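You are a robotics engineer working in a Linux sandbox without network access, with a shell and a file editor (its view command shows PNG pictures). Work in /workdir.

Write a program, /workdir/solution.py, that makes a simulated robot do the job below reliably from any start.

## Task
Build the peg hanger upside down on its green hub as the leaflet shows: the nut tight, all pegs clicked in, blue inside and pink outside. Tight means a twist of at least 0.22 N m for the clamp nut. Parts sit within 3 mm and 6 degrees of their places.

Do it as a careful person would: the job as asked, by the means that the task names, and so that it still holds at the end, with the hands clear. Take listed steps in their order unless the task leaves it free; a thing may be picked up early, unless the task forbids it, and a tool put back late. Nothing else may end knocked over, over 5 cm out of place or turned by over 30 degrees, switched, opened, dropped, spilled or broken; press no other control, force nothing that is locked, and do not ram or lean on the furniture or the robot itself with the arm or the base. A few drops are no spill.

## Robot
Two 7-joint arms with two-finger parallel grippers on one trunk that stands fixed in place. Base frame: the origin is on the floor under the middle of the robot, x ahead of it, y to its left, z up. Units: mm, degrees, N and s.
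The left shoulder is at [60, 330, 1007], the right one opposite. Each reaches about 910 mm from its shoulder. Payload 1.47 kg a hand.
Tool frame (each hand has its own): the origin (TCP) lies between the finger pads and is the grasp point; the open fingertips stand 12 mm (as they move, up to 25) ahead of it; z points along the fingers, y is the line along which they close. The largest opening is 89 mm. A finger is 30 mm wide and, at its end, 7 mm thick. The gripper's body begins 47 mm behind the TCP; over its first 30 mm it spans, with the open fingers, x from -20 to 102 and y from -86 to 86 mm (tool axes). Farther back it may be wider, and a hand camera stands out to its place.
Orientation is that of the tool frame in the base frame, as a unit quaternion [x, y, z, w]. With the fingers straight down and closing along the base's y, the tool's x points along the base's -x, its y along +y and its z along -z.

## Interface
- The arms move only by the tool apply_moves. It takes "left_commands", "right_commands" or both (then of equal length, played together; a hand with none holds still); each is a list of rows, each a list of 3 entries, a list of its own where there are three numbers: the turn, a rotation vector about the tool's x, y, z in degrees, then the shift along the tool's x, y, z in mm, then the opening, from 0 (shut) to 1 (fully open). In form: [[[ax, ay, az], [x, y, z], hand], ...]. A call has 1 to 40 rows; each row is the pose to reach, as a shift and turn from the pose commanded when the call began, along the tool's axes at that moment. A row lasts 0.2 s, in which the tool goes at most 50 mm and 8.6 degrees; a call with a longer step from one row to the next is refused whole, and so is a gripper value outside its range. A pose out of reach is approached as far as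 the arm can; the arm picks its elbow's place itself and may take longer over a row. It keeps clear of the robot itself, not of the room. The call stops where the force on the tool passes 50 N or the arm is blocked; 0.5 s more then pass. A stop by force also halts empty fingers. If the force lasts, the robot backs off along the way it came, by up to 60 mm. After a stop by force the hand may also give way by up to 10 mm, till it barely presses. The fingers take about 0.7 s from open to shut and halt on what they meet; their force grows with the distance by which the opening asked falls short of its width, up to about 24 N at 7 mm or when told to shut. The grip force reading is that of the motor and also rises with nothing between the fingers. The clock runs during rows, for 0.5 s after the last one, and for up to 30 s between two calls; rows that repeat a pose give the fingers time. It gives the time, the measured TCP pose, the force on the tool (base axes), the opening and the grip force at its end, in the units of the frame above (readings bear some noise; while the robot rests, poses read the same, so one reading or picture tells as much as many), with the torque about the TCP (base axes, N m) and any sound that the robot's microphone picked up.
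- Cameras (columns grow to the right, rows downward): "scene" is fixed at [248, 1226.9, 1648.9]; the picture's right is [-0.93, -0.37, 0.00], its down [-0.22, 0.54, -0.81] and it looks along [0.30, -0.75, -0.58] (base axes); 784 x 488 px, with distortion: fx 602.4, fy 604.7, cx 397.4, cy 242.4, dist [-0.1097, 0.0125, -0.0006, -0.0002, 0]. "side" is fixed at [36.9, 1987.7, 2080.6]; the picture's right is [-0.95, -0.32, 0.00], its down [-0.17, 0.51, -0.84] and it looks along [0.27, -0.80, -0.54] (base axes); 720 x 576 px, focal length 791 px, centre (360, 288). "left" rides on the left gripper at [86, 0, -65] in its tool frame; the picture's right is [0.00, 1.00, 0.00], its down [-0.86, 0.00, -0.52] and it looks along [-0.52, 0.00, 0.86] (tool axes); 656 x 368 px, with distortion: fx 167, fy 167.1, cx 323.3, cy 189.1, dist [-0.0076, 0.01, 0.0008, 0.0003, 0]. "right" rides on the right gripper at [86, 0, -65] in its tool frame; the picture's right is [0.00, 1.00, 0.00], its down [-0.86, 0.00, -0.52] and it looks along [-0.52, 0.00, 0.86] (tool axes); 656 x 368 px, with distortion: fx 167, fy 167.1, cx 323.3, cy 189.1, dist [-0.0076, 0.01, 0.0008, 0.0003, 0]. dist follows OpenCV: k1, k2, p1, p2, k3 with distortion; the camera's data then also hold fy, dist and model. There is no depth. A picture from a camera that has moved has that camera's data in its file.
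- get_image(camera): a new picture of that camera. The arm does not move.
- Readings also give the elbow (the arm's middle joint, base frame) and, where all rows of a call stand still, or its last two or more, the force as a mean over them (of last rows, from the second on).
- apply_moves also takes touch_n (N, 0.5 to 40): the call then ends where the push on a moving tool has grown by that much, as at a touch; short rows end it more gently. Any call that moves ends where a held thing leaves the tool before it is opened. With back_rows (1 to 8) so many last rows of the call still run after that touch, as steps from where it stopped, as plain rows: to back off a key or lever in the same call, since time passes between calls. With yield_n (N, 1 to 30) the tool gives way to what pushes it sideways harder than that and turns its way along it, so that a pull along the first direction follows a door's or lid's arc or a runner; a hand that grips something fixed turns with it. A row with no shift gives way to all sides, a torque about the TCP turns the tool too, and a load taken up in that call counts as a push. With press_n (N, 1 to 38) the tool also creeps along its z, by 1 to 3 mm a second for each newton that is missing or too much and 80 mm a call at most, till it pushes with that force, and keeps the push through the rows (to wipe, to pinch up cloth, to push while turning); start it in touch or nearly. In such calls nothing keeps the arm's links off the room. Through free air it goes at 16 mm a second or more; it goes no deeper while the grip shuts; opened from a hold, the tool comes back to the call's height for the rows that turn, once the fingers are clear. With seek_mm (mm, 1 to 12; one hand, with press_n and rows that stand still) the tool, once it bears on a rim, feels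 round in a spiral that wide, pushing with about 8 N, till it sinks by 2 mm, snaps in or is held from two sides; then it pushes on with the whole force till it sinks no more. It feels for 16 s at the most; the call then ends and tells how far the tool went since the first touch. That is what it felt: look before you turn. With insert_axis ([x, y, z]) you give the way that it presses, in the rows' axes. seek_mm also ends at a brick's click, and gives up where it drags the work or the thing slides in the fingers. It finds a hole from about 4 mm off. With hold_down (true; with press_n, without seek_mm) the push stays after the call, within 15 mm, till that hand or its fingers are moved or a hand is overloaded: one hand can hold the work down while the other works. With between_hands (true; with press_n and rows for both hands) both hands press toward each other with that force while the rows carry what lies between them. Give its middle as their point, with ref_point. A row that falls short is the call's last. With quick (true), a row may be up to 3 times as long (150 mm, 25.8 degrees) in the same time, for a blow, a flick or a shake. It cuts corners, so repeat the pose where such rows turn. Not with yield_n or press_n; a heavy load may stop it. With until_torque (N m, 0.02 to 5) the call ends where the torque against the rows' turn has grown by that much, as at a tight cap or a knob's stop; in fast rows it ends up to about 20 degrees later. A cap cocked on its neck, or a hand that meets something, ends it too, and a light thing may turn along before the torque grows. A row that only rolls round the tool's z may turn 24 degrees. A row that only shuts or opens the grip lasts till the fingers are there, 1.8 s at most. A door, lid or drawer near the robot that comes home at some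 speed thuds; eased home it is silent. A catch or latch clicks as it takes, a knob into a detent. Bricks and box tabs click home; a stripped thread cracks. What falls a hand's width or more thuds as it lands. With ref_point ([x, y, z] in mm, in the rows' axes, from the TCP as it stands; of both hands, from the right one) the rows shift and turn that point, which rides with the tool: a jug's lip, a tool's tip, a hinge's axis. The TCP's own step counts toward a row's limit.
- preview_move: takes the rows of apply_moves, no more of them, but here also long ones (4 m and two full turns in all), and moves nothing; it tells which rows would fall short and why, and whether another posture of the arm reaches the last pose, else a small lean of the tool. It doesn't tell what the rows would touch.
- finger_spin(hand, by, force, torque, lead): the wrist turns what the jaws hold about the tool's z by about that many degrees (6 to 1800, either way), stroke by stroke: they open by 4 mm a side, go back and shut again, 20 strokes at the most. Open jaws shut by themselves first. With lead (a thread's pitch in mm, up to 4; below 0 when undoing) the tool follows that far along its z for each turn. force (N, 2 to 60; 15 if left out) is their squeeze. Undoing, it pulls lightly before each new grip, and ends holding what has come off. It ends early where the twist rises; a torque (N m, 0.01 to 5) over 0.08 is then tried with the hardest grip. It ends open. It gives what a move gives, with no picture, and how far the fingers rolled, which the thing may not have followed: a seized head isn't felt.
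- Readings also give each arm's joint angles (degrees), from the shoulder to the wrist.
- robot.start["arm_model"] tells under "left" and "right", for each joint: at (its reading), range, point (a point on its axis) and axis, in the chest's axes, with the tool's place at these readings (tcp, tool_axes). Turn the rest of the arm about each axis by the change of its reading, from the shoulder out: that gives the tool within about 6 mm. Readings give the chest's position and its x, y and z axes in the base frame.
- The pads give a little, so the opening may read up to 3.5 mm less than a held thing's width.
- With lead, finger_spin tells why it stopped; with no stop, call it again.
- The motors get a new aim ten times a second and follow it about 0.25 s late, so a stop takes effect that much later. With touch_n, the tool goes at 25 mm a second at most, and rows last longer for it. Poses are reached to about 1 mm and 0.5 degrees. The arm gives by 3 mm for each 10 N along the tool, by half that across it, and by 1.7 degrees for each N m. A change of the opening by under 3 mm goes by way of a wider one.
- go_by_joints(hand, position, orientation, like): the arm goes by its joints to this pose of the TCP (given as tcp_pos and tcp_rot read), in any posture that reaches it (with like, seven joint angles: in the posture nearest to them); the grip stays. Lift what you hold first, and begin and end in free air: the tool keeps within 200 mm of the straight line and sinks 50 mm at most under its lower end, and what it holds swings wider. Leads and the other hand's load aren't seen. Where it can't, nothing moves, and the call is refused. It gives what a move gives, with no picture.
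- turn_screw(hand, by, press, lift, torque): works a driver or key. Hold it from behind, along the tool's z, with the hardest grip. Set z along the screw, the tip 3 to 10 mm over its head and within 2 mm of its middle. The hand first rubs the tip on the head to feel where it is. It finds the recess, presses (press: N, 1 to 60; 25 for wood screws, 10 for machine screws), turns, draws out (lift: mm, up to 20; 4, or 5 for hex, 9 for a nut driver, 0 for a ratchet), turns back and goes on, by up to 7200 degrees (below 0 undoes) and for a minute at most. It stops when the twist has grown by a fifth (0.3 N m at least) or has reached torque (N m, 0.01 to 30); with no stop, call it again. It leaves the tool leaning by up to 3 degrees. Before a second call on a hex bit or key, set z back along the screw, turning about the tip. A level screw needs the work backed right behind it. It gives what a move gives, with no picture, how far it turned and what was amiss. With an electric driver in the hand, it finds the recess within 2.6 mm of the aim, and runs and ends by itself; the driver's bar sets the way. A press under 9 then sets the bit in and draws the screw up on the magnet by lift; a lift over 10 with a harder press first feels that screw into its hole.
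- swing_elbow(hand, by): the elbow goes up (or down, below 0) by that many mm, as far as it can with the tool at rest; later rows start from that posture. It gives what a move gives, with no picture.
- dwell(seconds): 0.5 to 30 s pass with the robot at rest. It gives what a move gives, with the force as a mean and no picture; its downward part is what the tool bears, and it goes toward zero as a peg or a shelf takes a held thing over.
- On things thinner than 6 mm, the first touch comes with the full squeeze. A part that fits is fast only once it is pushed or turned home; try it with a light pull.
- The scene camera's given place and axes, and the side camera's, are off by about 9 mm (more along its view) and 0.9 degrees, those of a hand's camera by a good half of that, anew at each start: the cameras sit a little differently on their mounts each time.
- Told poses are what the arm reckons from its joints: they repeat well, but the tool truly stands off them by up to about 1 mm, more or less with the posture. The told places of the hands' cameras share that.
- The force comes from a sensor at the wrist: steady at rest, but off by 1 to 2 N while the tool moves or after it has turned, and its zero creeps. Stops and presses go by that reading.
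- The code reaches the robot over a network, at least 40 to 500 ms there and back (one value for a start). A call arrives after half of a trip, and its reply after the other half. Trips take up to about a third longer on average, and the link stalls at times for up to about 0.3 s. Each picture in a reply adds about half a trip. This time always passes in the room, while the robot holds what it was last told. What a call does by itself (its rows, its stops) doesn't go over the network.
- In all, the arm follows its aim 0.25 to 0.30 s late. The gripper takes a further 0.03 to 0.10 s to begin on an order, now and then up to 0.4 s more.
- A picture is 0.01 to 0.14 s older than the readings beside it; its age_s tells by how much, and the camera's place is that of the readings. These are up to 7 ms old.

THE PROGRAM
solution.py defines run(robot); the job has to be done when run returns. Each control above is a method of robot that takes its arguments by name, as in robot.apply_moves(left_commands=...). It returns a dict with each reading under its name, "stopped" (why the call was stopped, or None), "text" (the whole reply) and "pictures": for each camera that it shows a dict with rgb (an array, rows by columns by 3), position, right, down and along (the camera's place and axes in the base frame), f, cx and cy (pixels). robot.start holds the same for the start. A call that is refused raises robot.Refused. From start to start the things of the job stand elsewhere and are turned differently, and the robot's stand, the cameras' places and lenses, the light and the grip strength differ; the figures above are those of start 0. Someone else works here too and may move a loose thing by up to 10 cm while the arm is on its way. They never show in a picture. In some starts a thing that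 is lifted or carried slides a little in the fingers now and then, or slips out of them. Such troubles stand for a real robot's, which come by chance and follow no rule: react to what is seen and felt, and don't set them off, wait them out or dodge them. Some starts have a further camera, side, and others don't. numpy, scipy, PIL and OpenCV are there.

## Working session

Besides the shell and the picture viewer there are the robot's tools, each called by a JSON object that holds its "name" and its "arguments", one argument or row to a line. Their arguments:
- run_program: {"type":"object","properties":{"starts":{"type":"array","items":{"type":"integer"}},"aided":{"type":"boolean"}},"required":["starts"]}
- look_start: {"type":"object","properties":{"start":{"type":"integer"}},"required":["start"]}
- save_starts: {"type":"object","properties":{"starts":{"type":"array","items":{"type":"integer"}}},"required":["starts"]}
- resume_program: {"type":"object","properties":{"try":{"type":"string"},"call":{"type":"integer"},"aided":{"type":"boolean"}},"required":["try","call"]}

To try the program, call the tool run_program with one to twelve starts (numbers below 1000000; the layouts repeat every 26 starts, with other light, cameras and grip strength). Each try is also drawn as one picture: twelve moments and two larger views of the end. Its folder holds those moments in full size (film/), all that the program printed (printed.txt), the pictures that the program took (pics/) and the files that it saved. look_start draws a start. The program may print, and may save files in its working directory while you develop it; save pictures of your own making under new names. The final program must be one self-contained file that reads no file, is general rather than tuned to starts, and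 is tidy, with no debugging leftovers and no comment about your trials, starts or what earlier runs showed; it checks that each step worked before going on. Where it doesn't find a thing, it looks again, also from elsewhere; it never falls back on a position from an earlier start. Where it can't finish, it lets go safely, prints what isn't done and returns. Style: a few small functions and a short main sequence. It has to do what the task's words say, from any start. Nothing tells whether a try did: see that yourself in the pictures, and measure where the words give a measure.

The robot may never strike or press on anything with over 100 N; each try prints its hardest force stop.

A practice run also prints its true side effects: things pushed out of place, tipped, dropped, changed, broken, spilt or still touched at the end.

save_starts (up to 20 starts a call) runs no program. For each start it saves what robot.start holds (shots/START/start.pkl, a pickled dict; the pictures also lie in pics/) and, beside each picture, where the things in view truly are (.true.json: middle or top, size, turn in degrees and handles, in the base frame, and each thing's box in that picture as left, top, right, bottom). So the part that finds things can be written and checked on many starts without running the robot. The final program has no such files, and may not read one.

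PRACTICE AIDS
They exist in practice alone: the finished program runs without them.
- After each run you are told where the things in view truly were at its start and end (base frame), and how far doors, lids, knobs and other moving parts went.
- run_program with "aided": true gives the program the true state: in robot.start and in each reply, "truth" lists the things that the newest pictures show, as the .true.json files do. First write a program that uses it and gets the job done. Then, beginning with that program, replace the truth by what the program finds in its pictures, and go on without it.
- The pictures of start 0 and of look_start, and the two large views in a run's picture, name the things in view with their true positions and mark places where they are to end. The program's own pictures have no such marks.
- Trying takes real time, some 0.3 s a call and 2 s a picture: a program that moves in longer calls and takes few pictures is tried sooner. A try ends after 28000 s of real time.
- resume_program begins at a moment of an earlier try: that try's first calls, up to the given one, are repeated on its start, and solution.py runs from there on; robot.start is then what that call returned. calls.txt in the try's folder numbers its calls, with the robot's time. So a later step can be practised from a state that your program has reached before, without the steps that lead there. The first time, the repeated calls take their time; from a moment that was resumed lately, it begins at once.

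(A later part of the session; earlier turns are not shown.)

{"name": "run_program", "arguments": {
  "starts": [64,69,75,58,60,78,79,80,81,83,85,88],
  "aided": true
}}

```text
start 64: the program ran to its end; ended at 1268 s after 764 calls; force stops 0; side effects: none; picture: runs/034_start64/film.png
truly, at the start (base frame, mm): hanger arm middle [476.0, 253.0, 727.0], turned 97.0 degrees; hanger arm middle [733.0, 113.0, 727.0], turned 76.0 degrees; hanger arm middle [471.0, 488.0, 727.0], turned -102.0 degrees; hanger arm middle [609.0, 190.0, 727.0], turned -22.0 degrees; hanger arm middle [679.0, 347.0, 727.0], turned -44.0 degrees; swivel peg middle [532.0, -235.0, 767.0], turned 0.0 degrees; swivel peg middle [580.0, -235.0, 767.0], turned 0.0 degrees; swivel peg middle [628.0, -295.0, 767.0], turned 0.0 degrees; swivel peg middle [676.0, -235.0, 767.0], turned 0.0 degrees; swivel peg middle [532.0, -295.0, 767.0], turned 0.0 degrees; swivel peg middle [724.0, -295.0, 767.0], turned 0.0 degrees; swivel peg middle [628.0, -235.0, 767.0], turned 0.0 degrees; swivel peg middle [724.0, -235.0, 767.0], turned 0.0 degrees; swivel peg middle [676.0, -295.0, 767.0], turned 0.0 degrees; swivel peg middle [580.0, -295.0, 767.0], turned 0.0 degrees; clamp nut middle [615.0, -120.0, 731.0], turned 47.0 degrees
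truly, at the end (base frame, mm): hanger arm middle [672.0, 139.0, 801.0], turned 72.0 degrees; hanger arm middle [726.0, 115.0, 727.0], turned 85.0 degrees; hanger arm middle [568.0, 105.0, 801.0], turned 144.0 degrees; hanger arm middle [737.0, 50.0, 801.0], turned 0.0 degrees; hanger arm middle [673.0, -39.0, 801.0], turned -72.0 degrees; swivel peg middle [532.0, -235.0, 767.0], turned 0.0 degrees; swivel peg middle [580.0, -235.0, 767.0], turned 0.0 degrees; swivel peg middle [628.0, -295.0, 767.0], turned 0.0 degrees; swivel peg middle [676.0, -235.0, 767.0], turned 0.0 degrees; swivel peg middle [532.0, -295.0, 767.0], turned 0.0 degrees; swivel peg middle [724.0, -295.0, 767.0], turned 0.0 degrees; swivel peg middle [628.0, -235.0, 767.0], turned 0.0 degrees; swivel peg middle [724.0, -235.0, 767.0], turned 0.0 degrees; swivel peg middle [676.0, -295.0, 767.0], turned 0.0 degrees; swivel peg middle [580.0, -295.0, 767.0], turned 0.0 degrees; clamp nut middle [615.0, -120.0, 731.0], turned 47.0 degrees
Looking again: a part slipped out of the fingers.
Looking again: no hanger arm is found within reach.
Looking again: no hanger arm is found within reach.
Looking again: no hanger arm is found within reach.
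Looking again: no hanger arm is found within reach.
Looking again: no hanger arm is found within reach.
Looking again: no hanger arm is found within reach.
Looking again: no hanger arm is found within reach.
Looking again: no hanger arm is found within reach.
Stopped: a hanger arm couldn't be fitted. Not fitted: 1 x hanger arm, 1 x clamp nut, 5 x blue peg, 5 x pink peg
END hub None arms 4 nut [731.0] pegs 0 outer [] tilt 0

start 69: the program crashed; ended at 1059 s after 581 calls; force stops 0; side effects: ph knob is still touched; picture: runs/034_start69/film.png
truly, at the start (base frame, mm): hanger arm middle [537.0, 173.0, 727.0], turned -170.0 degrees; hanger arm middle [552.0, 393.0, 727.0], turned -125.0 degrees; hanger arm middle [420.0, 282.0, 727.0], turned -90.0 degrees; hanger arm middle [718.0, 128.0, 727.0], turned -84.0 degrees; hanger arm middle [694.0, 394.0, 727.0], turned -132.0 degrees; swivel peg middle [482.0, -285.0, 767.0], turned 0.0 degrees; swivel peg middle [530.0, -285.0, 767.0], turned 0.0 degrees; swivel peg middle [578.0, -345.0, 767.0], turned 0.0 degrees; swivel peg middle [626.0, -285.0, 767.0], turned 0.0 degrees; swivel peg middle [482.0, -345.0, 767.0], turned 0.0 degrees; swivel peg middle [674.0, -345.0, 767.0], turned 0.0 degrees; swivel peg middle [578.0, -285.0, 767.0], turned 0.0 degrees; swivel peg middle [674.0, -285.0, 767.0], turned 0.0 degrees; swivel peg middle [626.0, -345.0, 767.0], turned 0.0 degrees; swivel peg middle [530.0, -345.0, 767.0], turned 0.0 degrees; clamp nut middle [790.0, -83.0, 731.0], turned 92.0 degrees
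truly, at the end (base frame, mm): hanger arm middle [622.0, -89.0, 801.0], turned -72.0 degrees; hanger arm middle [517.0, 54.0, 801.0], turned 145.0 degrees; hanger arm middle [517.0, -55.0, 801.0], turned -144.0 degrees; hanger arm middle [687.0, 0.0, 801.0], turned 0.0 degrees; hanger arm middle [622.0, 90.0, 801.0], turned 72.0 degrees; swivel peg middle [482.0, -285.0, 767.0], turned 0.0 degrees; swivel peg middle [530.0, -285.0, 767.0], turned 0.0 degrees; swivel peg middle [578.0, -345.0, 767.0], turned 0.0 degrees; swivel peg middle [626.0, -285.0, 767.0], turned 0.0 degrees; swivel peg middle [482.0, -345.0, 767.0], turned 0.0 degrees; swivel peg middle [674.0, -345.0, 767.0], turned 0.0 degrees; swivel peg middle [578.0, -285.0, 767.0], turned 0.0 degrees; swivel peg middle [674.0, -285.0, 767.0], turned 0.0 degrees; swivel peg middle [626.0, -345.0, 767.0], turned 0.0 degrees; swivel peg middle [530.0, -345.0, 767.0], turned 0.0 degrees; clamp nut middle [779.0, -73.0, 780.0], turned 88.0 degrees
Looking again: a part slipped out of the fingers.
Looking again: a part slipped out of the fingers.
Looking again: a part slipped out of the fingers.
Stopped: 1.0674157303370786 is not a number from 0 to 1. Not fitted: 1 x clamp nut, 5 x blue peg, 5 x pink peg
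Traceback (most recent call last):
  File "solution.py", line 1605, in run
    _run(SPY)
    ~~~~^^^^^
  File "solution.py", line 1531, in run
    bench.park(*bench.hands)
    ~~~~~~~~~~^^^^^^^^^^^^^^
  File "solution.py", line 774, in park
    self.swing(hand, hand.home)
    ~~~~~~~~~~^^^^^^^^^^^^^^^^^
  File "solution.py", line 767, in swing
    hand.move(start)
    ~~~~~~~~~^^^^^^^
  File "solution.py", line 364, in move
    return self.read(self.robot.apply_moves(**{self.name + "_commands": rows}, **options))
                     ~~~~~~~~~~~~~~~~~~~~~~^^^^^^^^^^^^^^^^^^^^^^^^^^^^^^^^^^^^^^^^^^^^^^
  File "solution.py", line 1548, in call
    try: r = getattr(s.robot, name)(**k)
             ~~~~~~~~~~~~~~~~~~~~~~^^^^^
Refused: 1.0674157303370786 is not a number from 0 to 1

start 75: the program ran to its end; ended at 1193 s after 562 calls; force stops 0; side effects: none; picture: runs/034_start75/film.png
truly, at the start (base frame, mm): hanger arm middle [457.0, 316.0, 727.0], turned 99.0 degrees; hanger arm middle [607.0, 376.0, 727.0], turned -86.0 degrees; hanger arm middle [546.0, 414.0, 727.0], turned -75.0 degrees; hanger arm middle [781.0, 175.0, 727.0], turned -103.0 degrees; hanger arm middle [728.0, 351.0, 727.0], turned 118.0 degrees; swivel peg middle [532.0, -235.0, 767.0], turned 0.0 degrees; swivel peg middle [580.0, -235.0, 767.0], turned 0.0 degrees; swivel peg middle [628.0, -295.0, 767.0], turned 0.0 degrees; swivel peg middle [676.0, -235.0, 767.0], turned 0.0 degrees; swivel peg middle [532.0, -295.0, 767.0], turned 0.0 degrees; swivel peg middle [724.0, -295.0, 767.0], turned 0.0 degrees; swivel peg middle [628.0, -235.0, 767.0], turned 0.0 degrees; swivel peg middle [724.0, -235.0, 767.0], turned 0.0 degrees; swivel peg middle [676.0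, -295.0, 767.0], turned 0.0 degrees; swivel peg middle [580.0, -295.0, 767.0], turned 0.0 degrees; clamp nut middle [542.0, 51.0, 731.0], turned 91.0 degrees
truly, at the end (base frame, mm): hanger arm middle [671.0, -39.0, 801.0], turned -72.0 degrees; hanger arm middle [568.0, 107.0, 801.0], turned 143.0 degrees; hanger arm middle [673.0, 138.0, 801.0], turned 72.0 degrees; hanger arm middle [566.0, -4.0, 801.0], turned -145.0 degrees; hanger arm middle [736.0, 48.0, 801.0], turned -1.0 degrees; swivel peg middle [532.0, -235.0, 767.0], turned 0.0 degrees; swivel peg middle [580.0, -235.0, 767.0], turned 0.0 degrees; swivel peg middle [628.0, -295.0, 767.0], turned 0.0 degrees; swivel peg middle [676.0, -235.0, 767.0], turned 0.0 degrees; swivel peg middle [532.0, -295.0, 767.0], turned 0.0 degrees; swivel peg middle [724.0, -295.0, 767.0], turned 0.0 degrees; swivel peg middle [628.0, -235.0, 767.0], turned 0.0 degrees; swivel peg middle [724.0, -235.0, 767.0], turned 0.0 degrees; swivel peg middle [676.0, -295.0, 767.0], turned 0.0 degrees; swivel peg middle [580.0, -295.0, 767.0], turned 0.0 degrees; clamp nut middle [643.0, 50.0, 817.0], turned -94.0 degrees
Looking again: a part slipped out of the fingers.
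Looking again: a part slipped out of the fingers.
Looking again: a part slipped out of the fingers.
Looking again: a part slipped out of the fingers.
TIGHT [('clamp', -93.0)] [('clamp', -94.0)] turned 0.7 torque 0.06 stopped in row 4 (left hand): the torque grew by the amount 
Stopped: end of the experiment. Not fitted: 5 x blue peg, 5 x pink peg
END hub None arms 5 nut [817.0] pegs 0 outer [] tilt 0

start 58: the program ran to its end; ended at 1199 s after 633 calls; force stops 0; side effects: none; picture: runs/034_start58/film.png
truly, at the start (base frame, mm): hanger arm middle [500.0, 424.0, 727.0], turned -81.0 degrees; hanger arm middle [308.0, 273.0, 727.0], turned -84.0 degrees; hanger arm middle [455.0, 182.0, 727.0], turned -96.0 degrees; hanger arm middle [639.0, 44.0, 727.0], turned 27.0 degrees; hanger arm middle [634.0, 177.0, 727.0], turned 40.0 degrees; swivel peg middle [382.0, -285.0, 767.0], turned 0.0 degrees; swivel peg middle [430.0, -285.0, 767.0], turned 0.0 degrees; swivel peg middle [478.0, -345.0, 767.0], turned 0.0 degrees; swivel peg middle [526.0, -285.0, 767.0], turned 0.0 degrees; swivel peg middle [382.0, -345.0, 767.0], turned 0.0 degrees; swivel peg middle [574.0, -345.0, 767.0], turned 0.0 degrees; swivel peg middle [478.0, -285.0, 767.0], turned 0.0 degrees; swivel peg middle [574.0, -285.0, 767.0], turned 0.0 degrees; swivel peg middle [526.0, -345.0, 767.0], turned 0.0 degrees; swivel peg middle [430.0, -345.0, 767.0], turned 0.0 degrees; clamp nut middle [420.0, -158.0, 731.0], turned -88.0 degrees
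truly, at the end (base frame, mm): hanger arm middle [586.0, 0.0, 801.0], turned 0.0 degrees; hanger arm middle [418.0, 57.0, 801.0], turned 143.0 degrees; hanger arm middle [523.0, 89.0, 801.0], turned 71.0 degrees; hanger arm middle [417.0, -53.0, 801.0], turned -145.0 degrees; hanger arm middle [520.0, -89.0, 801.0], turned -73.0 degrees; swivel peg middle [382.0, -285.0, 767.0], turned 0.0 degrees; swivel peg middle [430.0, -285.0, 767.0], turned 0.0 degrees; swivel peg middle [478.0, -345.0, 767.0], turned 0.0 degrees; swivel peg middle [526.0, -285.0, 767.0], turned 0.0 degrees; swivel peg middle [382.0, -345.0, 767.0], turned 0.0 degrees; swivel peg middle [574.0, -345.0, 767.0], turned 0.0 degrees; swivel peg middle [478.0, -285.0, 767.0], turned 0.0 degrees; swivel peg middle [574.0, -285.0, 767.0], turned 0.0 degrees; swivel peg middle [526.0, -345.0, 767.0], turned 0.0 degrees; swivel peg middle [430.0, -345.0, 767.0], turned 0.0 degrees; clamp nut middle [493.0, 1.0, 817.0], turned -138.0 degrees
Looking again: a part slipped out of the fingers.
Looking again: a part slipped out of the fingers.
Looking again: a part slipped out of the fingers.
TIGHT [('clamp', -137.0)] [('clamp', -138.0)] turned 0.9 torque 0.01 stopped in row 5 (left hand): the torque grew by the amount 
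Stopped: end of the experiment. Not fitted: 5 x blue peg, 5 x pink peg
END hub None arms 5 nut [817.0] pegs 0 outer [] tilt 0

start 60: the program ran to its end; ended at 1355 s after 717 calls; force stops 1, the hardest at 74 N; side effects: ph hub tipped; picture: runs/034_start60/film.png
truly, at the start (base frame, mm): hanger arm middle [449.0, 212.0, 727.0], turned -154.0 degrees; hanger arm middle [405.0, 415.0, 727.0], turned -61.0 degrees; hanger arm middle [501.0, 368.0, 727.0], turned 94.0 degrees; hanger arm middle [607.0, 423.0, 727.0], turned 166.0 degrees; hanger arm middle [636.0, 268.0, 727.0], turned 91.0 degrees; swivel peg middle [432.0, -235.0, 767.0], turned 0.0 degrees; swivel peg middle [480.0, -235.0, 767.0], turned 0.0 degrees; swivel peg middle [528.0, -295.0, 767.0], turned 0.0 degrees; swivel peg middle [576.0, -235.0, 767.0], turned 0.0 degrees; swivel peg middle [432.0, -295.0, 767.0], turned 0.0 degrees; swivel peg middle [624.0, -295.0, 767.0], turned 0.0 degrees; swivel peg middle [528.0, -235.0, 767.0], turned 0.0 degrees; swivel peg middle [624.0, -235.0, 767.0], turned 0.0 degrees; swivel peg middle [576.0, -295.0, 767.0], turned 0.0 degrees; swivel peg middle [480.0, -295.0, 767.0], turned 0.0 degrees; clamp nut middle [430.0, -125.0, 731.0], turned -44.0 degrees
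truly, at the end (base frame, mm): hanger arm middle [453.0, 81.0, 832.0], turned -137.0 degrees; hanger arm middle [405.0, 54.0, 727.0], turned 164.0 degrees; hanger arm middle [554.0, 211.0, 766.0], turned 69.0 degrees; hanger arm middle [450.0, 163.0, 767.0], turned 161.0 degrees; hanger arm middle [618.0, 147.0, 821.0], turned 0.0 degrees; swivel peg middle [432.0, -235.0, 767.0], turned 0.0 degrees; swivel peg middle [480.0, -235.0, 767.0], turned 0.0 degrees; swivel peg middle [528.0, -295.0, 767.0], turned 0.0 degrees; swivel peg middle [576.0, -235.0, 767.0], turned 0.0 degrees; swivel peg middle [432.0, -295.0, 767.0], turned 0.0 degrees; swivel peg middle [624.0, -295.0, 767.0], turned 0.0 degrees; swivel peg middle [528.0, -235.0, 767.0], turned 0.0 degrees; swivel peg middle [624.0, -235.0, 767.0], turned 0.0 degrees; swivel peg middle [576.0, -295.0, 767.0], turned 0.0 degrees; swivel peg middle [480.0, -295.0, 767.0], turned 0.0 degrees; clamp nut middle [499.0, 235.0, 731.0], turned -71.0 degrees
Looking again: a part slipped out of the fingers.
Looking again: a part slipped out of the fingers.
Looking again: a part slipped out of the fingers.
Looking again: a part slipped out of the fingers.
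Looking again: a part slipped out of the fingers.
Looking again: a part slipped out of the fingers.
Looking again: a part slipped out of the fingers.
Stopped: the hand didn't get through. Not fitted: 1 x clamp nut, 5 x blue peg, 5 x pink peg
END hub None arms 0 nut [731.0] pegs 0 outer [] tilt 0

start 78: the program ran to its end; ended at 973 s after 548 calls; force stops 0; side effects: none; picture: runs/034_start78/film.png
truly, at the start (base frame, mm): hanger arm middle [537.0, 419.0, 727.0], turned 45.0 degrees; hanger arm middle [597.0, 323.0, 727.0], turned 175.0 degrees; hanger arm middle [500.0, 210.0, 727.0], turned 75.0 degrees; hanger arm middle [718.0, 401.0, 727.0], turned 175.0 degrees; hanger arm middle [779.0, 285.0, 727.0], turned 51.0 degrees; swivel peg middle [532.0, -185.0, 767.0], turned 0.0 degrees; swivel peg middle [580.0, -185.0, 767.0], turned 0.0 degrees; swivel peg middle [628.0, -245.0, 767.0], turned 0.0 degrees; swivel peg middle [676.0, -185.0, 767.0], turned 0.0 degrees; swivel peg middle [532.0, -245.0, 767.0], turned 0.0 degrees; swivel peg middle [724.0, -245.0, 767.0], turned 0.0 degrees; swivel peg middle [628.0, -185.0, 767.0], turned 0.0 degrees; swivel peg middle [724.0, -185.0, 767.0], turned 0.0 degrees; swivel peg middle [676.0, -245.0, 767.0], turned 0.0 degrees; swivel peg middle [580.0, -245.0, 767.0], turned 0.0 degrees; clamp nut middle [588.0, -83.0, 731.0], turned 47.0 degrees
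truly, at the end (base frame, mm): hanger arm middle [568.0, 156.0, 801.0], turned 144.0 degrees; hanger arm middle [673.0, 189.0, 801.0], turned 71.0 degrees; hanger arm middle [671.0, 12.0, 801.0], turned -72.0 degrees; hanger arm middle [736.0, 99.0, 801.0], turned -1.0 degrees; hanger arm middle [567.0, 47.0, 801.0], turned -145.0 degrees; swivel peg middle [532.0, -185.0, 767.0], turned 0.0 degrees; swivel peg middle [580.0, -185.0, 767.0], turned 0.0 degrees; swivel peg middle [628.0, -245.0, 767.0], turned 0.0 degrees; swivel peg middle [676.0, -185.0, 767.0], turned 0.0 degrees; swivel peg middle [532.0, -245.0, 767.0], turned 0.0 degrees; swivel peg middle [724.0, -245.0, 767.0], turned 0.0 degrees; swivel peg middle [628.0, -185.0, 767.0], turned 0.0 degrees; swivel peg middle [724.0, -185.0, 767.0], turned 0.0 degrees; swivel peg middle [676.0, -245.0, 767.0], turned 0.0 degrees; swivel peg middle [580.0, -245.0, 767.0], turned 0.0 degrees; clamp nut middle [643.0, 101.0, 817.0], turned 15.0 degrees
Looking again: a part slipped out of the fingers.
Looking again: a part slipped out of the fingers.
Looking again: a part slipped out of the fingers.
Looking again: a part slipped out of the fingers.
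TIGHT [('clamp', 15.0)] [('clamp', 15.0)] turned 0.8 torque 0.04 stopped in row 5 (left hand): the torque grew by the amount 
Stopped: end of the experiment. Not fitted: 5 x blue peg, 5 x pink peg
END hub None arms 5 nut [817.0] pegs 0 outer [] tilt 0

start 79: the program ran to its end; ended at 810 s after 416 calls; force stops 0; side effects: none; picture: runs/034_start79/film.png
truly, at the start (base frame, mm): hanger arm middle [475.0, 412.0, 727.0], turned 70.0 degrees; hanger arm middle [577.0, 201.0, 727.0], turned -100.0 degrees; hanger arm middle [622.0, 416.0, 727.0], turned 157.0 degrees; hanger arm middle [780.0, 361.0, 727.0], turned 108.0 degrees; hanger arm middle [753.0, 191.0, 727.0], turned -99.0 degrees; swivel peg middle [532.0, -235.0, 767.0], turned 0.0 degrees; swivel peg middle [580.0, -235.0, 767.0], turned 0.0 degrees; swivel peg middle [628.0, -295.0, 767.0], turned 0.0 degrees; swivel peg middle [676.0, -235.0, 767.0], turned 0.0 degrees; swivel peg middle [532.0, -295.0, 767.0], turned 0.0 degrees; swivel peg middle [724.0, -295.0, 767.0], turned 0.0 degrees; swivel peg middle [628.0, -235.0, 767.0], turned 0.0 degrees; swivel peg middle [724.0, -235.0, 767.0], turned 0.0 degrees; swivel peg middle [676.0, -295.0, 767.0], turned 0.0 degrees; swivel peg middle [580.0, -295.0, 767.0], turned 0.0 degrees; clamp nut middle [572.0, -91.0, 731.0], turned 21.0 degrees
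truly, at the end (base frame, mm): hanger arm middle [671.0, -38.0, 801.0], turned -72.0 degrees; hanger arm middle [674.0, 139.0, 801.0], turned 71.0 degrees; hanger arm middle [567.0, 106.0, 801.0], turned 144.0 degrees; hanger arm middle [567.0, -4.0, 801.0], turned -145.0 degrees; hanger arm middle [736.0, 49.0, 801.0], turned 0.0 degrees; swivel peg middle [532.0, -235.0, 767.0], turned 0.0 degrees; swivel peg middle [580.0, -235.0, 767.0], turned 0.0 degrees; swivel peg middle [628.0, -295.0, 767.0], turned 0.0 degrees; swivel peg middle [676.0, -235.0, 767.0], turned 0.0 degrees; swivel peg middle [532.0, -295.0, 767.0], turned 0.0 degrees; swivel peg middle [724.0, -295.0, 767.0], turned 0.0 degrees; swivel peg middle [628.0, -235.0, 767.0], turned 0.0 degrees; swivel peg middle [724.0, -235.0, 767.0], turned 0.0 degrees; swivel peg middle [676.0, -295.0, 767.0], turned 0.0 degrees; swivel peg middle [580.0, -295.0, 767.0], turned 0.0 degrees; clamp nut middle [643.0, 50.0, 817.0], turned 18.0 degrees
TIGHT [('clamp', 19.0)] [('clamp', 18.0)] turned 0.8 torque -0.01 stopped in row 4 (left hand): the torque grew by the amount 
Stopped: end of the experiment. Not fitted: 5 x blue peg, 5 x pink peg
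END hub None arms 5 nut [817.0] pegs 0 outer [] tilt 0

start 80: the program crashed; ended at 938 s after 524 calls; force stops 0; side effects: ph knob is still touched; picture: runs/034_start80/film.png
truly, at the start (base frame, mm): hanger arm middle [378.0, 383.0, 727.0], turned 81.0 degrees; hanger arm middle [451.0, 348.0, 727.0], turned 94.0 degrees; hanger arm middle [501.0, 318.0, 727.0], turned -95.0 degrees; hanger arm middle [586.0, 280.0, 727.0], turned 97.0 degrees; hanger arm middle [479.0, 131.0, 727.0], turned 1.0 degrees; swivel peg middle [432.0, -285.0, 767.0], turned 0.0 degrees; swivel peg middle [480.0, -285.0, 767.0], turned 0.0 degrees; swivel peg middle [528.0, -345.0, 767.0], turned 0.0 degrees; swivel peg middle [576.0, -285.0, 767.0], turned 0.0 degrees; swivel peg middle [432.0, -345.0, 767.0], turned 0.0 degrees; swivel peg middle [624.0, -345.0, 767.0], turned 0.0 degrees; swivel peg middle [528.0, -285.0, 767.0], turned 0.0 degrees; swivel peg middle [624.0, -285.0, 767.0], turned 0.0 degrees; swivel peg middle [576.0, -345.0, 767.0], turned 0.0 degrees; swivel peg middle [480.0, -345.0, 767.0], turned 0.0 degrees; clamp nut middle [464.0, -173.0, 731.0], turned 25.0 degrees
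truly, at the end (base frame, mm): hanger arm middle [467.0, -56.0, 801.0], turned -143.0 degrees; hanger arm middle [572.0, -89.0, 801.0], turned -72.0 degrees; hanger arm middle [467.0, 55.0, 801.0], turned 144.0 degrees; hanger arm middle [637.0, 0.0, 801.0], turned 0.0 degrees; hanger arm middle [572.0, 89.0, 801.0], turned 72.0 degrees; swivel peg middle [432.0, -285.0, 767.0], turned 0.0 degrees; swivel peg middle [480.0, -285.0, 767.0], turned 0.0 degrees; swivel peg middle [528.0, -345.0, 767.0], turned 0.0 degrees; swivel peg middle [576.0, -285.0, 767.0], turned 0.0 degrees; swivel peg middle [432.0, -345.0, 767.0], turned 0.0 degrees; swivel peg middle [624.0, -345.0, 767.0], turned 0.0 degrees; swivel peg middle [528.0, -285.0, 767.0], turned 0.0 degrees; swivel peg middle [624.0, -285.0, 767.0], turned 0.0 degrees; swivel peg middle [576.0, -345.0, 767.0], turned 0.0 degrees; swivel peg middle [480.0, -345.0, 767.0], turned 0.0 degrees; clamp nut middle [678.0, -186.0, 781.0], turned 38.0 degrees
Looking again: a part slipped out of the fingers.
Looking again: a part slipped out of the fingers.
Stopped: 1.0820224719101124 is not a number from 0 to 1. Not fitted: 1 x clamp nut, 5 x blue peg, 5 x pink peg
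Traceback (most recent call last):
  File "solution.py", line 1605, in run
    _run(SPY)
    ~~~~^^^^^
  File "solution.py", line 1531, in run
    bench.park(*bench.hands)
    ~~~~~~~~~~^^^^^^^^^^^^^^
  File "solution.py", line 774, in park
    self.swing(hand, hand.home)
    ~~~~~~~~~~^^^^^^^^^^^^^^^^^
  File "solution.py", line 767, in swing
    hand.move(start)
    ~~~~~~~~~^^^^^^^
  File "solution.py", line 364, in move
    return self.read(self.robot.apply_moves(**{self.name + "_commands": rows}, **options))
                     ~~~~~~~~~~~~~~~~~~~~~~^^^^^^^^^^^^^^^^^^^^^^^^^^^^^^^^^^^^^^^^^^^^^^
  File "solution.py", line 1548, in call
    try: r = getattr(s.robot, name)(**k)
             ~~~~~~~~~~~~~~~~~~~~~~^^^^^
Refused: 1.0820224719101124 is not a number from 0 to 1

start 81: the program crashed; ended at 645 s after 386 calls; force stops 0; side effects: ph knob is still touched; picture: runs/034_start81/film.png
truly, at the start (base frame, mm): hanger arm middle [339.0, 467.0, 727.0], turned 19.0 degrees; hanger arm middle [399.0, 168.0, 727.0], turned 178.0 degrees; hanger arm middle [380.0, 262.0, 727.0], turned -6.0 degrees; hanger arm middle [562.0, 181.0, 727.0], turned 37.0 degrees; hanger arm middle [491.0, 327.0, 727.0], turned -97.0 degrees; swivel peg middle [332.0, -235.0, 767.0], turned 0.0 degrees; swivel peg middle [380.0, -235.0, 767.0], turned 0.0 degrees; swivel peg middle [428.0, -295.0, 767.0], turned 0.0 degrees; swivel peg middle [476.0, -235.0, 767.0], turned 0.0 degrees; swivel peg middle [332.0, -295.0, 767.0], turned 0.0 degrees; swivel peg middle [524.0, -295.0, 767.0], turned 0.0 degrees; swivel peg middle [428.0, -235.0, 767.0], turned 0.0 degrees; swivel peg middle [524.0, -235.0, 767.0], turned 0.0 degrees; swivel peg middle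 [476.0, -295.0, 767.0], turned 0.0 degrees; swivel peg middle [380.0, -295.0, 767.0], turned 0.0 degrees; clamp nut middle [693.0, 9.0, 731.0], turned -32.0 degrees
truly, at the end (base frame, mm): hanger arm middle [366.0, -5.0, 801.0], turned -144.0 degrees; hanger arm middle [472.0, -39.0, 801.0], turned -72.0 degrees; hanger arm middle [367.0, 106.0, 801.0], turned 143.0 degrees; hanger arm middle [472.0, 139.0, 801.0], turned 71.0 degrees; hanger arm middle [537.0, 50.0, 801.0], turned 1.0 degrees; swivel peg middle [332.0, -235.0, 767.0], turned 0.0 degrees; swivel peg middle [380.0, -235.0, 767.0], turned 0.0 degrees; swivel peg middle [428.0, -295.0, 767.0], turned 0.0 degrees; swivel peg middle [476.0, -235.0, 767.0], turned 0.0 degrees; swivel peg middle [332.0, -295.0, 767.0], turned 0.0 degrees; swivel peg middle [524.0, -295.0, 767.0], turned 0.0 degrees; swivel peg middle [428.0, -235.0, 767.0], turned 0.0 degrees; swivel peg middle [524.0, -235.0, 767.0], turned 0.0 degrees; swivel peg middle [476.0, -295.0, 767.0], turned 0.0 degrees; swivel peg middle [380.0, -295.0, 767.0], turned 0.0 degrees; clamp nut middle [615.0, -98.0, 783.0], turned -73.0 degrees
Looking again: a part slipped out of the fingers.
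Stopped: 1.0853932584269663 is not a number from 0 to 1. Not fitted: 1 x clamp nut, 5 x blue peg, 5 x pink peg
Traceback (most recent call last):
  File "solution.py", line 1605, in run
    _run(SPY)
    ~~~~^^^^^
  File "solution.py", line 1531, in run
    bench.park(*bench.hands)
    ~~~~~~~~~~^^^^^^^^^^^^^^
  File "solution.py", line 774, in park
    self.swing(hand, hand.home)
    ~~~~~~~~~~^^^^^^^^^^^^^^^^^
  File "solution.py", line 767, in swing
    hand.move(start)
    ~~~~~~~~~^^^^^^^
  File "solution.py", line 364, in move
    return self.read(self.robot.apply_moves(**{self.name + "_commands": rows}, **options))
                     ~~~~~~~~~~~~~~~~~~~~~~^^^^^^^^^^^^^^^^^^^^^^^^^^^^^^^^^^^^^^^^^^^^^^
  File "solution.py", line 1548, in call
    try: r = getattr(s.robot, name)(**k)
             ~~~~~~~~~~~~~~~~~~~~~~^^^^^
Refused: 1.0853932584269663 is not a number from 0 to 1

start 83: the program ran to its end; ended at 2254 s after 1483 calls; force stops 0; side effects: none; picture: runs/034_start83/film.png
truly, at the start (base frame, mm): hanger arm middle [386.0, 477.0, 727.0], turned 70.0 degrees; hanger arm middle [447.0, 447.0, 727.0], turned 90.0 degrees; hanger arm middle [434.0, 262.0, 727.0], turned -78.0 degrees; hanger arm middle [675.0, 219.0, 727.0], turned -95.0 degrees; hanger arm middle [533.0, 413.0, 727.0], turned 112.0 degrees; swivel peg middle [432.0, -185.0, 767.0], turned 0.0 degrees; swivel peg middle [480.0, -185.0, 767.0], turned 0.0 degrees; swivel peg middle [528.0, -245.0, 767.0], turned 0.0 degrees; swivel peg middle [576.0, -185.0, 767.0], turned 0.0 degrees; swivel peg middle [432.0, -245.0, 767.0], turned 0.0 degrees; swivel peg middle [624.0, -245.0, 767.0], turned 0.0 degrees; swivel peg middle [528.0, -185.0, 767.0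], turned 0.0 degrees; swivel peg middle [624.0, -185.0, 767.0], turned 0.0 degrees; swivel peg middle [576.0, -245.0, 767.0], turned 0.0 degrees; swivel peg middle [480.0, -245.0, 767.0], turned 0.0 degrees; clamp nut middle [473.0, -94.0, 731.0], turned 87.0 degrees
truly, at the end (base frame, mm): hanger arm middle [467.0, 45.0, 801.0], turned -144.0 degrees; hanger arm middle [572.0, 190.0, 801.0], turned 72.0 degrees; hanger arm middle [468.0, 156.0, 801.0], turned 144.0 degrees; hanger arm middle [572.0, 11.0, 801.0], turned -72.0 degrees; hanger arm middle [637.0, 100.0, 801.0], turned 0.0 degrees; swivel peg middle [432.0, -185.0, 767.0], turned 0.0 degrees; swivel peg middle [480.0, -185.0, 767.0], turned 0.0 degrees; swivel peg middle [528.0, -245.0, 767.0], turned 0.0 degrees; swivel peg middle [576.0, -185.0, 767.0], turned 0.0 degrees; swivel peg middle [432.0, -245.0, 767.0], turned 0.0 degrees; swivel peg middle [624.0, -245.0, 767.0], turned 0.0 degrees; swivel peg middle [528.0, -185.0, 767.0], turned 0.0 degrees; swivel peg middle [624.0, -185.0, 767.0], turned 0.0 degrees; swivel peg middle [576.0, -245.0, 767.0], turned 0.0 degrees; swivel peg middle [480.0, -245.0, 767.0], turned 0.0 degrees; clamp nut middle [556.0, 210.0, 731.0], turned 7.0 degrees
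Looking again: a part slipped out of the fingers.
Looking again: a part slipped out of the fingers.
Looking again: a part slipped out of the fingers.
Looking again: a part slipped out of the fingers.
Looking again: a part slipped out of the fingers.
Looking again: a part slipped out of the fingers.
Looking again: a part slipped out of the fingers.
Looking again: a part slipped out of the fingers.
Looking again: no clamp nut is found within reach.
Looking again: no clamp nut is found within reach.
Looking again: no clamp nut is found within reach.
Looking again: no clamp nut is found within reach.
Looking again: no clamp nut is found within reach.
Looking again: no clamp nut is found within reach.
Stopped: a clamp nut couldn't be fitted. Not fitted: 1 x clamp nut, 5 x blue peg, 5 x pink peg
END hub None arms 5 nut [731.0] pegs 0 outer [] tilt 0

start 85: the program ran to its end; ended at 1251 s after 712 calls; force stops 0; side effects: none; picture: runs/034_start85/film.png
truly, at the start (base frame, mm): hanger arm middle [608.0, 346.0, 727.0], turned -7.0 degrees; hanger arm middle [869.0, 300.0, 727.0], turned 87.0 degrees; hanger arm middle [611.0, 167.0, 727.0], turned -60.0 degrees; hanger arm middle [732.0, 339.0, 727.0], turned 91.0 degrees; hanger arm middle [806.0, 216.0, 727.0], turned 77.0 degrees; swivel peg middle [582.0, -285.0, 767.0], turned 0.0 degrees; swivel peg middle [630.0, -285.0, 767.0], turned 0.0 degrees; swivel peg middle [678.0, -345.0, 767.0], turned 0.0 degrees; swivel peg middle [726.0, -285.0, 767.0], turned 0.0 degrees; swivel peg middle [582.0, -345.0, 767.0], turned 0.0 degrees; swivel peg middle [774.0, -345.0, 767.0], turned 0.0 degrees; swivel peg middle [678.0, -285.0, 767.0], turned 0.0 degrees; swivel peg middle [774.0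, -285.0, 767.0], turned 0.0 degrees; swivel peg middle [726.0, -345.0, 767.0], turned 0.0 degrees; swivel peg middle [630.0, -345.0, 767.0], turned 0.0 degrees; clamp nut middle [573.0, 21.0, 731.0], turned 97.0 degrees
truly, at the end (base frame, mm): hanger arm middle [786.0, -1.0, 801.0], turned 0.0 degrees; hanger arm middle [618.0, 57.0, 801.0], turned 143.0 degrees; hanger arm middle [721.0, -88.0, 801.0], turned -73.0 degrees; hanger arm middle [723.0, 89.0, 801.0], turned 72.0 degrees; hanger arm middle [617.0, -54.0, 801.0], turned -145.0 degrees; swivel peg middle [582.0, -285.0, 767.0], turned 0.0 degrees; swivel peg middle [630.0, -285.0, 767.0], turned 0.0 degrees; swivel peg middle [678.0, -345.0, 767.0], turned 0.0 degrees; swivel peg middle [726.0, -285.0, 767.0], turned 0.0 degrees; swivel peg middle [582.0, -345.0, 767.0], turned 0.0 degrees; swivel peg middle [774.0, -345.0, 767.0], turned 0.0 degrees; swivel peg middle [678.0, -285.0, 767.0], turned 0.0 degrees; swivel peg middle [774.0, -285.0, 767.0], turned 0.0 degrees; swivel peg middle [726.0, -345.0, 767.0], turned 0.0 degrees; swivel peg middle [630.0, -345.0, 767.0], turned 0.0 degrees; clamp nut middle [693.0, 0.0, 817.0], turned -32.0 degrees
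Looking again: a part slipped out of the fingers.
Looking again: a part slipped out of the fingers.
Looking again: a part slipped out of the fingers.
TIGHT [('clamp', -31.0)] [('clamp', -32.0)] turned 0.9 torque 0.04 stopped in row 5 (left hand): the torque grew by the amount 
Stopped: end of the experiment. Not fitted: 5 x blue peg, 5 x pink peg
END hub None arms 5 nut [817.0] pegs 0 outer [] tilt 0

start 88: the program ran to its end; ended at 990 s after 538 calls; force stops 0; side effects: none; picture: runs/034_start88/film.png
truly, at the start (base frame, mm): hanger arm middle [753.0, 95.0, 727.0], turned 83.0 degrees; hanger arm middle [548.0, 266.0, 727.0], turned 85.0 degrees; hanger arm middle [706.0, 227.0, 727.0], turned -14.0 degrees; hanger arm middle [459.0, 113.0, 727.0], turned 165.0 degrees; hanger arm middle [596.0, 108.0, 727.0], turned -90.0 degrees; swivel peg middle [482.0, -335.0, 767.0], turned 0.0 degrees; swivel peg middle [530.0, -335.0, 767.0], turned 0.0 degrees; swivel peg middle [578.0, -395.0, 767.0], turned 0.0 degrees; swivel peg middle [626.0, -335.0, 767.0], turned 0.0 degrees; swivel peg middle [482.0, -395.0, 767.0], turned 0.0 degrees; swivel peg middle [674.0, -395.0, 767.0], turned 0.0 degrees; swivel peg middle [578.0, -335.0, 767.0], turned 0.0 degrees; swivel peg middle [674.0, -335.0, 767.0], turned 0.0 degrees; swivel peg middle [626.0, -395.0, 767.0], turned 0.0 degrees; swivel peg middle [530.0, -395.0, 767.0], turned 0.0 degrees; clamp nut middle [419.0, -63.0, 731.0], turned -32.0 degrees
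truly, at the end (base frame, mm): hanger arm middle [623.0, 39.0, 801.0], turned 72.0 degrees; hanger arm middle [518.0, 7.0, 801.0], turned 143.0 degrees; hanger arm middle [517.0, -103.0, 801.0], turned -145.0 degrees; hanger arm middle [621.0, -139.0, 801.0], turned -72.0 degrees; hanger arm middle [686.0, -51.0, 801.0], turned 0.0 degrees; swivel peg middle [482.0, -335.0, 767.0], turned 0.0 degrees; swivel peg middle [530.0, -335.0, 767.0], turned 0.0 degrees; swivel peg middle [578.0, -395.0, 767.0], turned 0.0 degrees; swivel peg middle [626.0, -335.0, 767.0], turned 0.0 degrees; swivel peg middle [482.0, -395.0, 767.0], turned 0.0 degrees; swivel peg middle [674.0, -395.0, 767.0], turned 0.0 degrees; swivel peg middle [578.0, -335.0, 767.0], turned 0.0 degrees; swivel peg middle [674.0, -335.0, 767.0], turned 0.0 degrees; swivel peg middle [626.0, -395.0, 767.0], turned 0.0 degrees; swivel peg middle [530.0, -395.0, 767.0], turned 0.0 degrees; clamp nut middle [593.0, -50.0, 817.0], turned -56.0 degrees
Looking again: a part slipped out of the fingers.
Looking again: a part slipped out of the fingers.
Looking again: a part slipped out of the fingers.
Looking again: a part slipped out of the fingers.
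TIGHT [('clamp', -55.0)] [('clamp', -56.0)] turned 0.9 torque 0.05 stopped in row 5 (left hand): the torque grew by the amount 
Stopped: end of the experiment. Not fitted: 5 x blue peg, 5 x pink peg
END hub None arms 5 nut [817.0] pegs 0 outer [] tilt 0
```

```bash
cd /workdir; grep -n "#" runs/034_start60/trace.txt | cut -c1-200 | sed -n '/PLAN nut/,$p' | grep -v "survey\|fits" | head -50; grep -n "stopped" runs/034_start60/trace.txt | grep -v TOUCH | cut -c1-330
```

```text
457:   # PLAN nut rest 0 cost 0 left at [ 429.3 -124.9  720.4] grip [0.  0.  6.5] tilt 0 side 0 slant [  0.   0. -15.] exit [0. 0. 0.] goal [542.5  50.5 805.9   0. ]
462:   # last look nut [0.24, 0.66, 0.0, 0.0, 0.0, 0.0] [0.81, 0.5] False ERR [-0.5  0.8  0.4] yaw 44.0 tilt 0
468:   # DROP nut [530.7, 24.3, 876.0]
471:   # TROUBLE a part slipped out of the fingers
579:   # coarse nut 0.77 ERR [ 0.7 -0.6 -0.2] yaw -6.7 tilt 16
596:   # fine 0.57 False rest 0 ERR [ -7.2 -12.5  -9.5] yaw -83.0 tilt 16
598:   # fine 0.57 True rest 0 ERR [-0.2  0.7  0.6] yaw -69.1 tilt 16
601:   # PLAN nut rest 0 cost 0 left at [530.7  17.6 812. ] grip [0.  0.  6.5] tilt 0 side 0 slant [-0.  0.  0.] exit [0. 0. 0.] goal None
608:   # last look nut [-0.26, 0.11, 0.0, 0.0, -0.0, 0.0] [0.44, 0.56] False ERR [-0.   1.   0.7] yaw -69.1 tilt 16
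615:   # DROP nut [439.2, -113.9, 842.9]
618:   # TROUBLE a part slipped out of the fingers
657:   # PLAN nut rest 0 cost 0 left at [ 432.1 -118.   720.4] grip [0.  0.  6.5] tilt 0 side 0 slant [  0.   0. -15.] exit [0. 0. 0.] goal [542.5  50.5 805.9   0. ]
664:   # last look nut [0.29, 0.69, 0.0, 0.0, 0.0, 0.0] [0.83, 0.56] False ERR [-0.6  0.7  0.4] yaw -122.0 tilt 0
672:   # in hand nut ERR [-0.5  0.4  4.7] yaw -144.0 tilt 0
673:   # host [0.1, -0.24, 0.0, 0.0, 0.0, -0.0] [[0.24, 0.0, 0.0, 0.0, 0.0, 0.03]]
679:   # TROUBLE a part slipped out of the fingers
145:136 257.2 go_by l   [636.0, 267.9, 856.7] F [0.6, 1.5, 0.0] w 0.0 ['stopped (left hand): the held thing left the tool', 'JOINTS [-11.0, -5.0, 1.0, 9.0, -1.0, -3.0, 36.0]'] 
678:602 1151.7 go_by l   [536.1, 193.7, 864.6] F [0.4, 0.2, -0.5] w 0.0 ['stopped (left hand): the held thing left the tool', 'JOINTS [6.0, -0.0, -0.0, -0.0, -3.0, -4.0, 6.0]'] 
787:710 1340.7 go_by l   [546.7, 84.3, 860.7] F [-1.7, -0.8, 3.7] w 89.2 ['stops so far: 1, the hardest at 74 N', 'stopped (left hand): the force on the tool passed its limit at 74 N (the readings are from after the stop)', 'JOINTS [4.0, 1.0, -0.0, -5.0, -6.0, 8.0, 29.0]'] 
```

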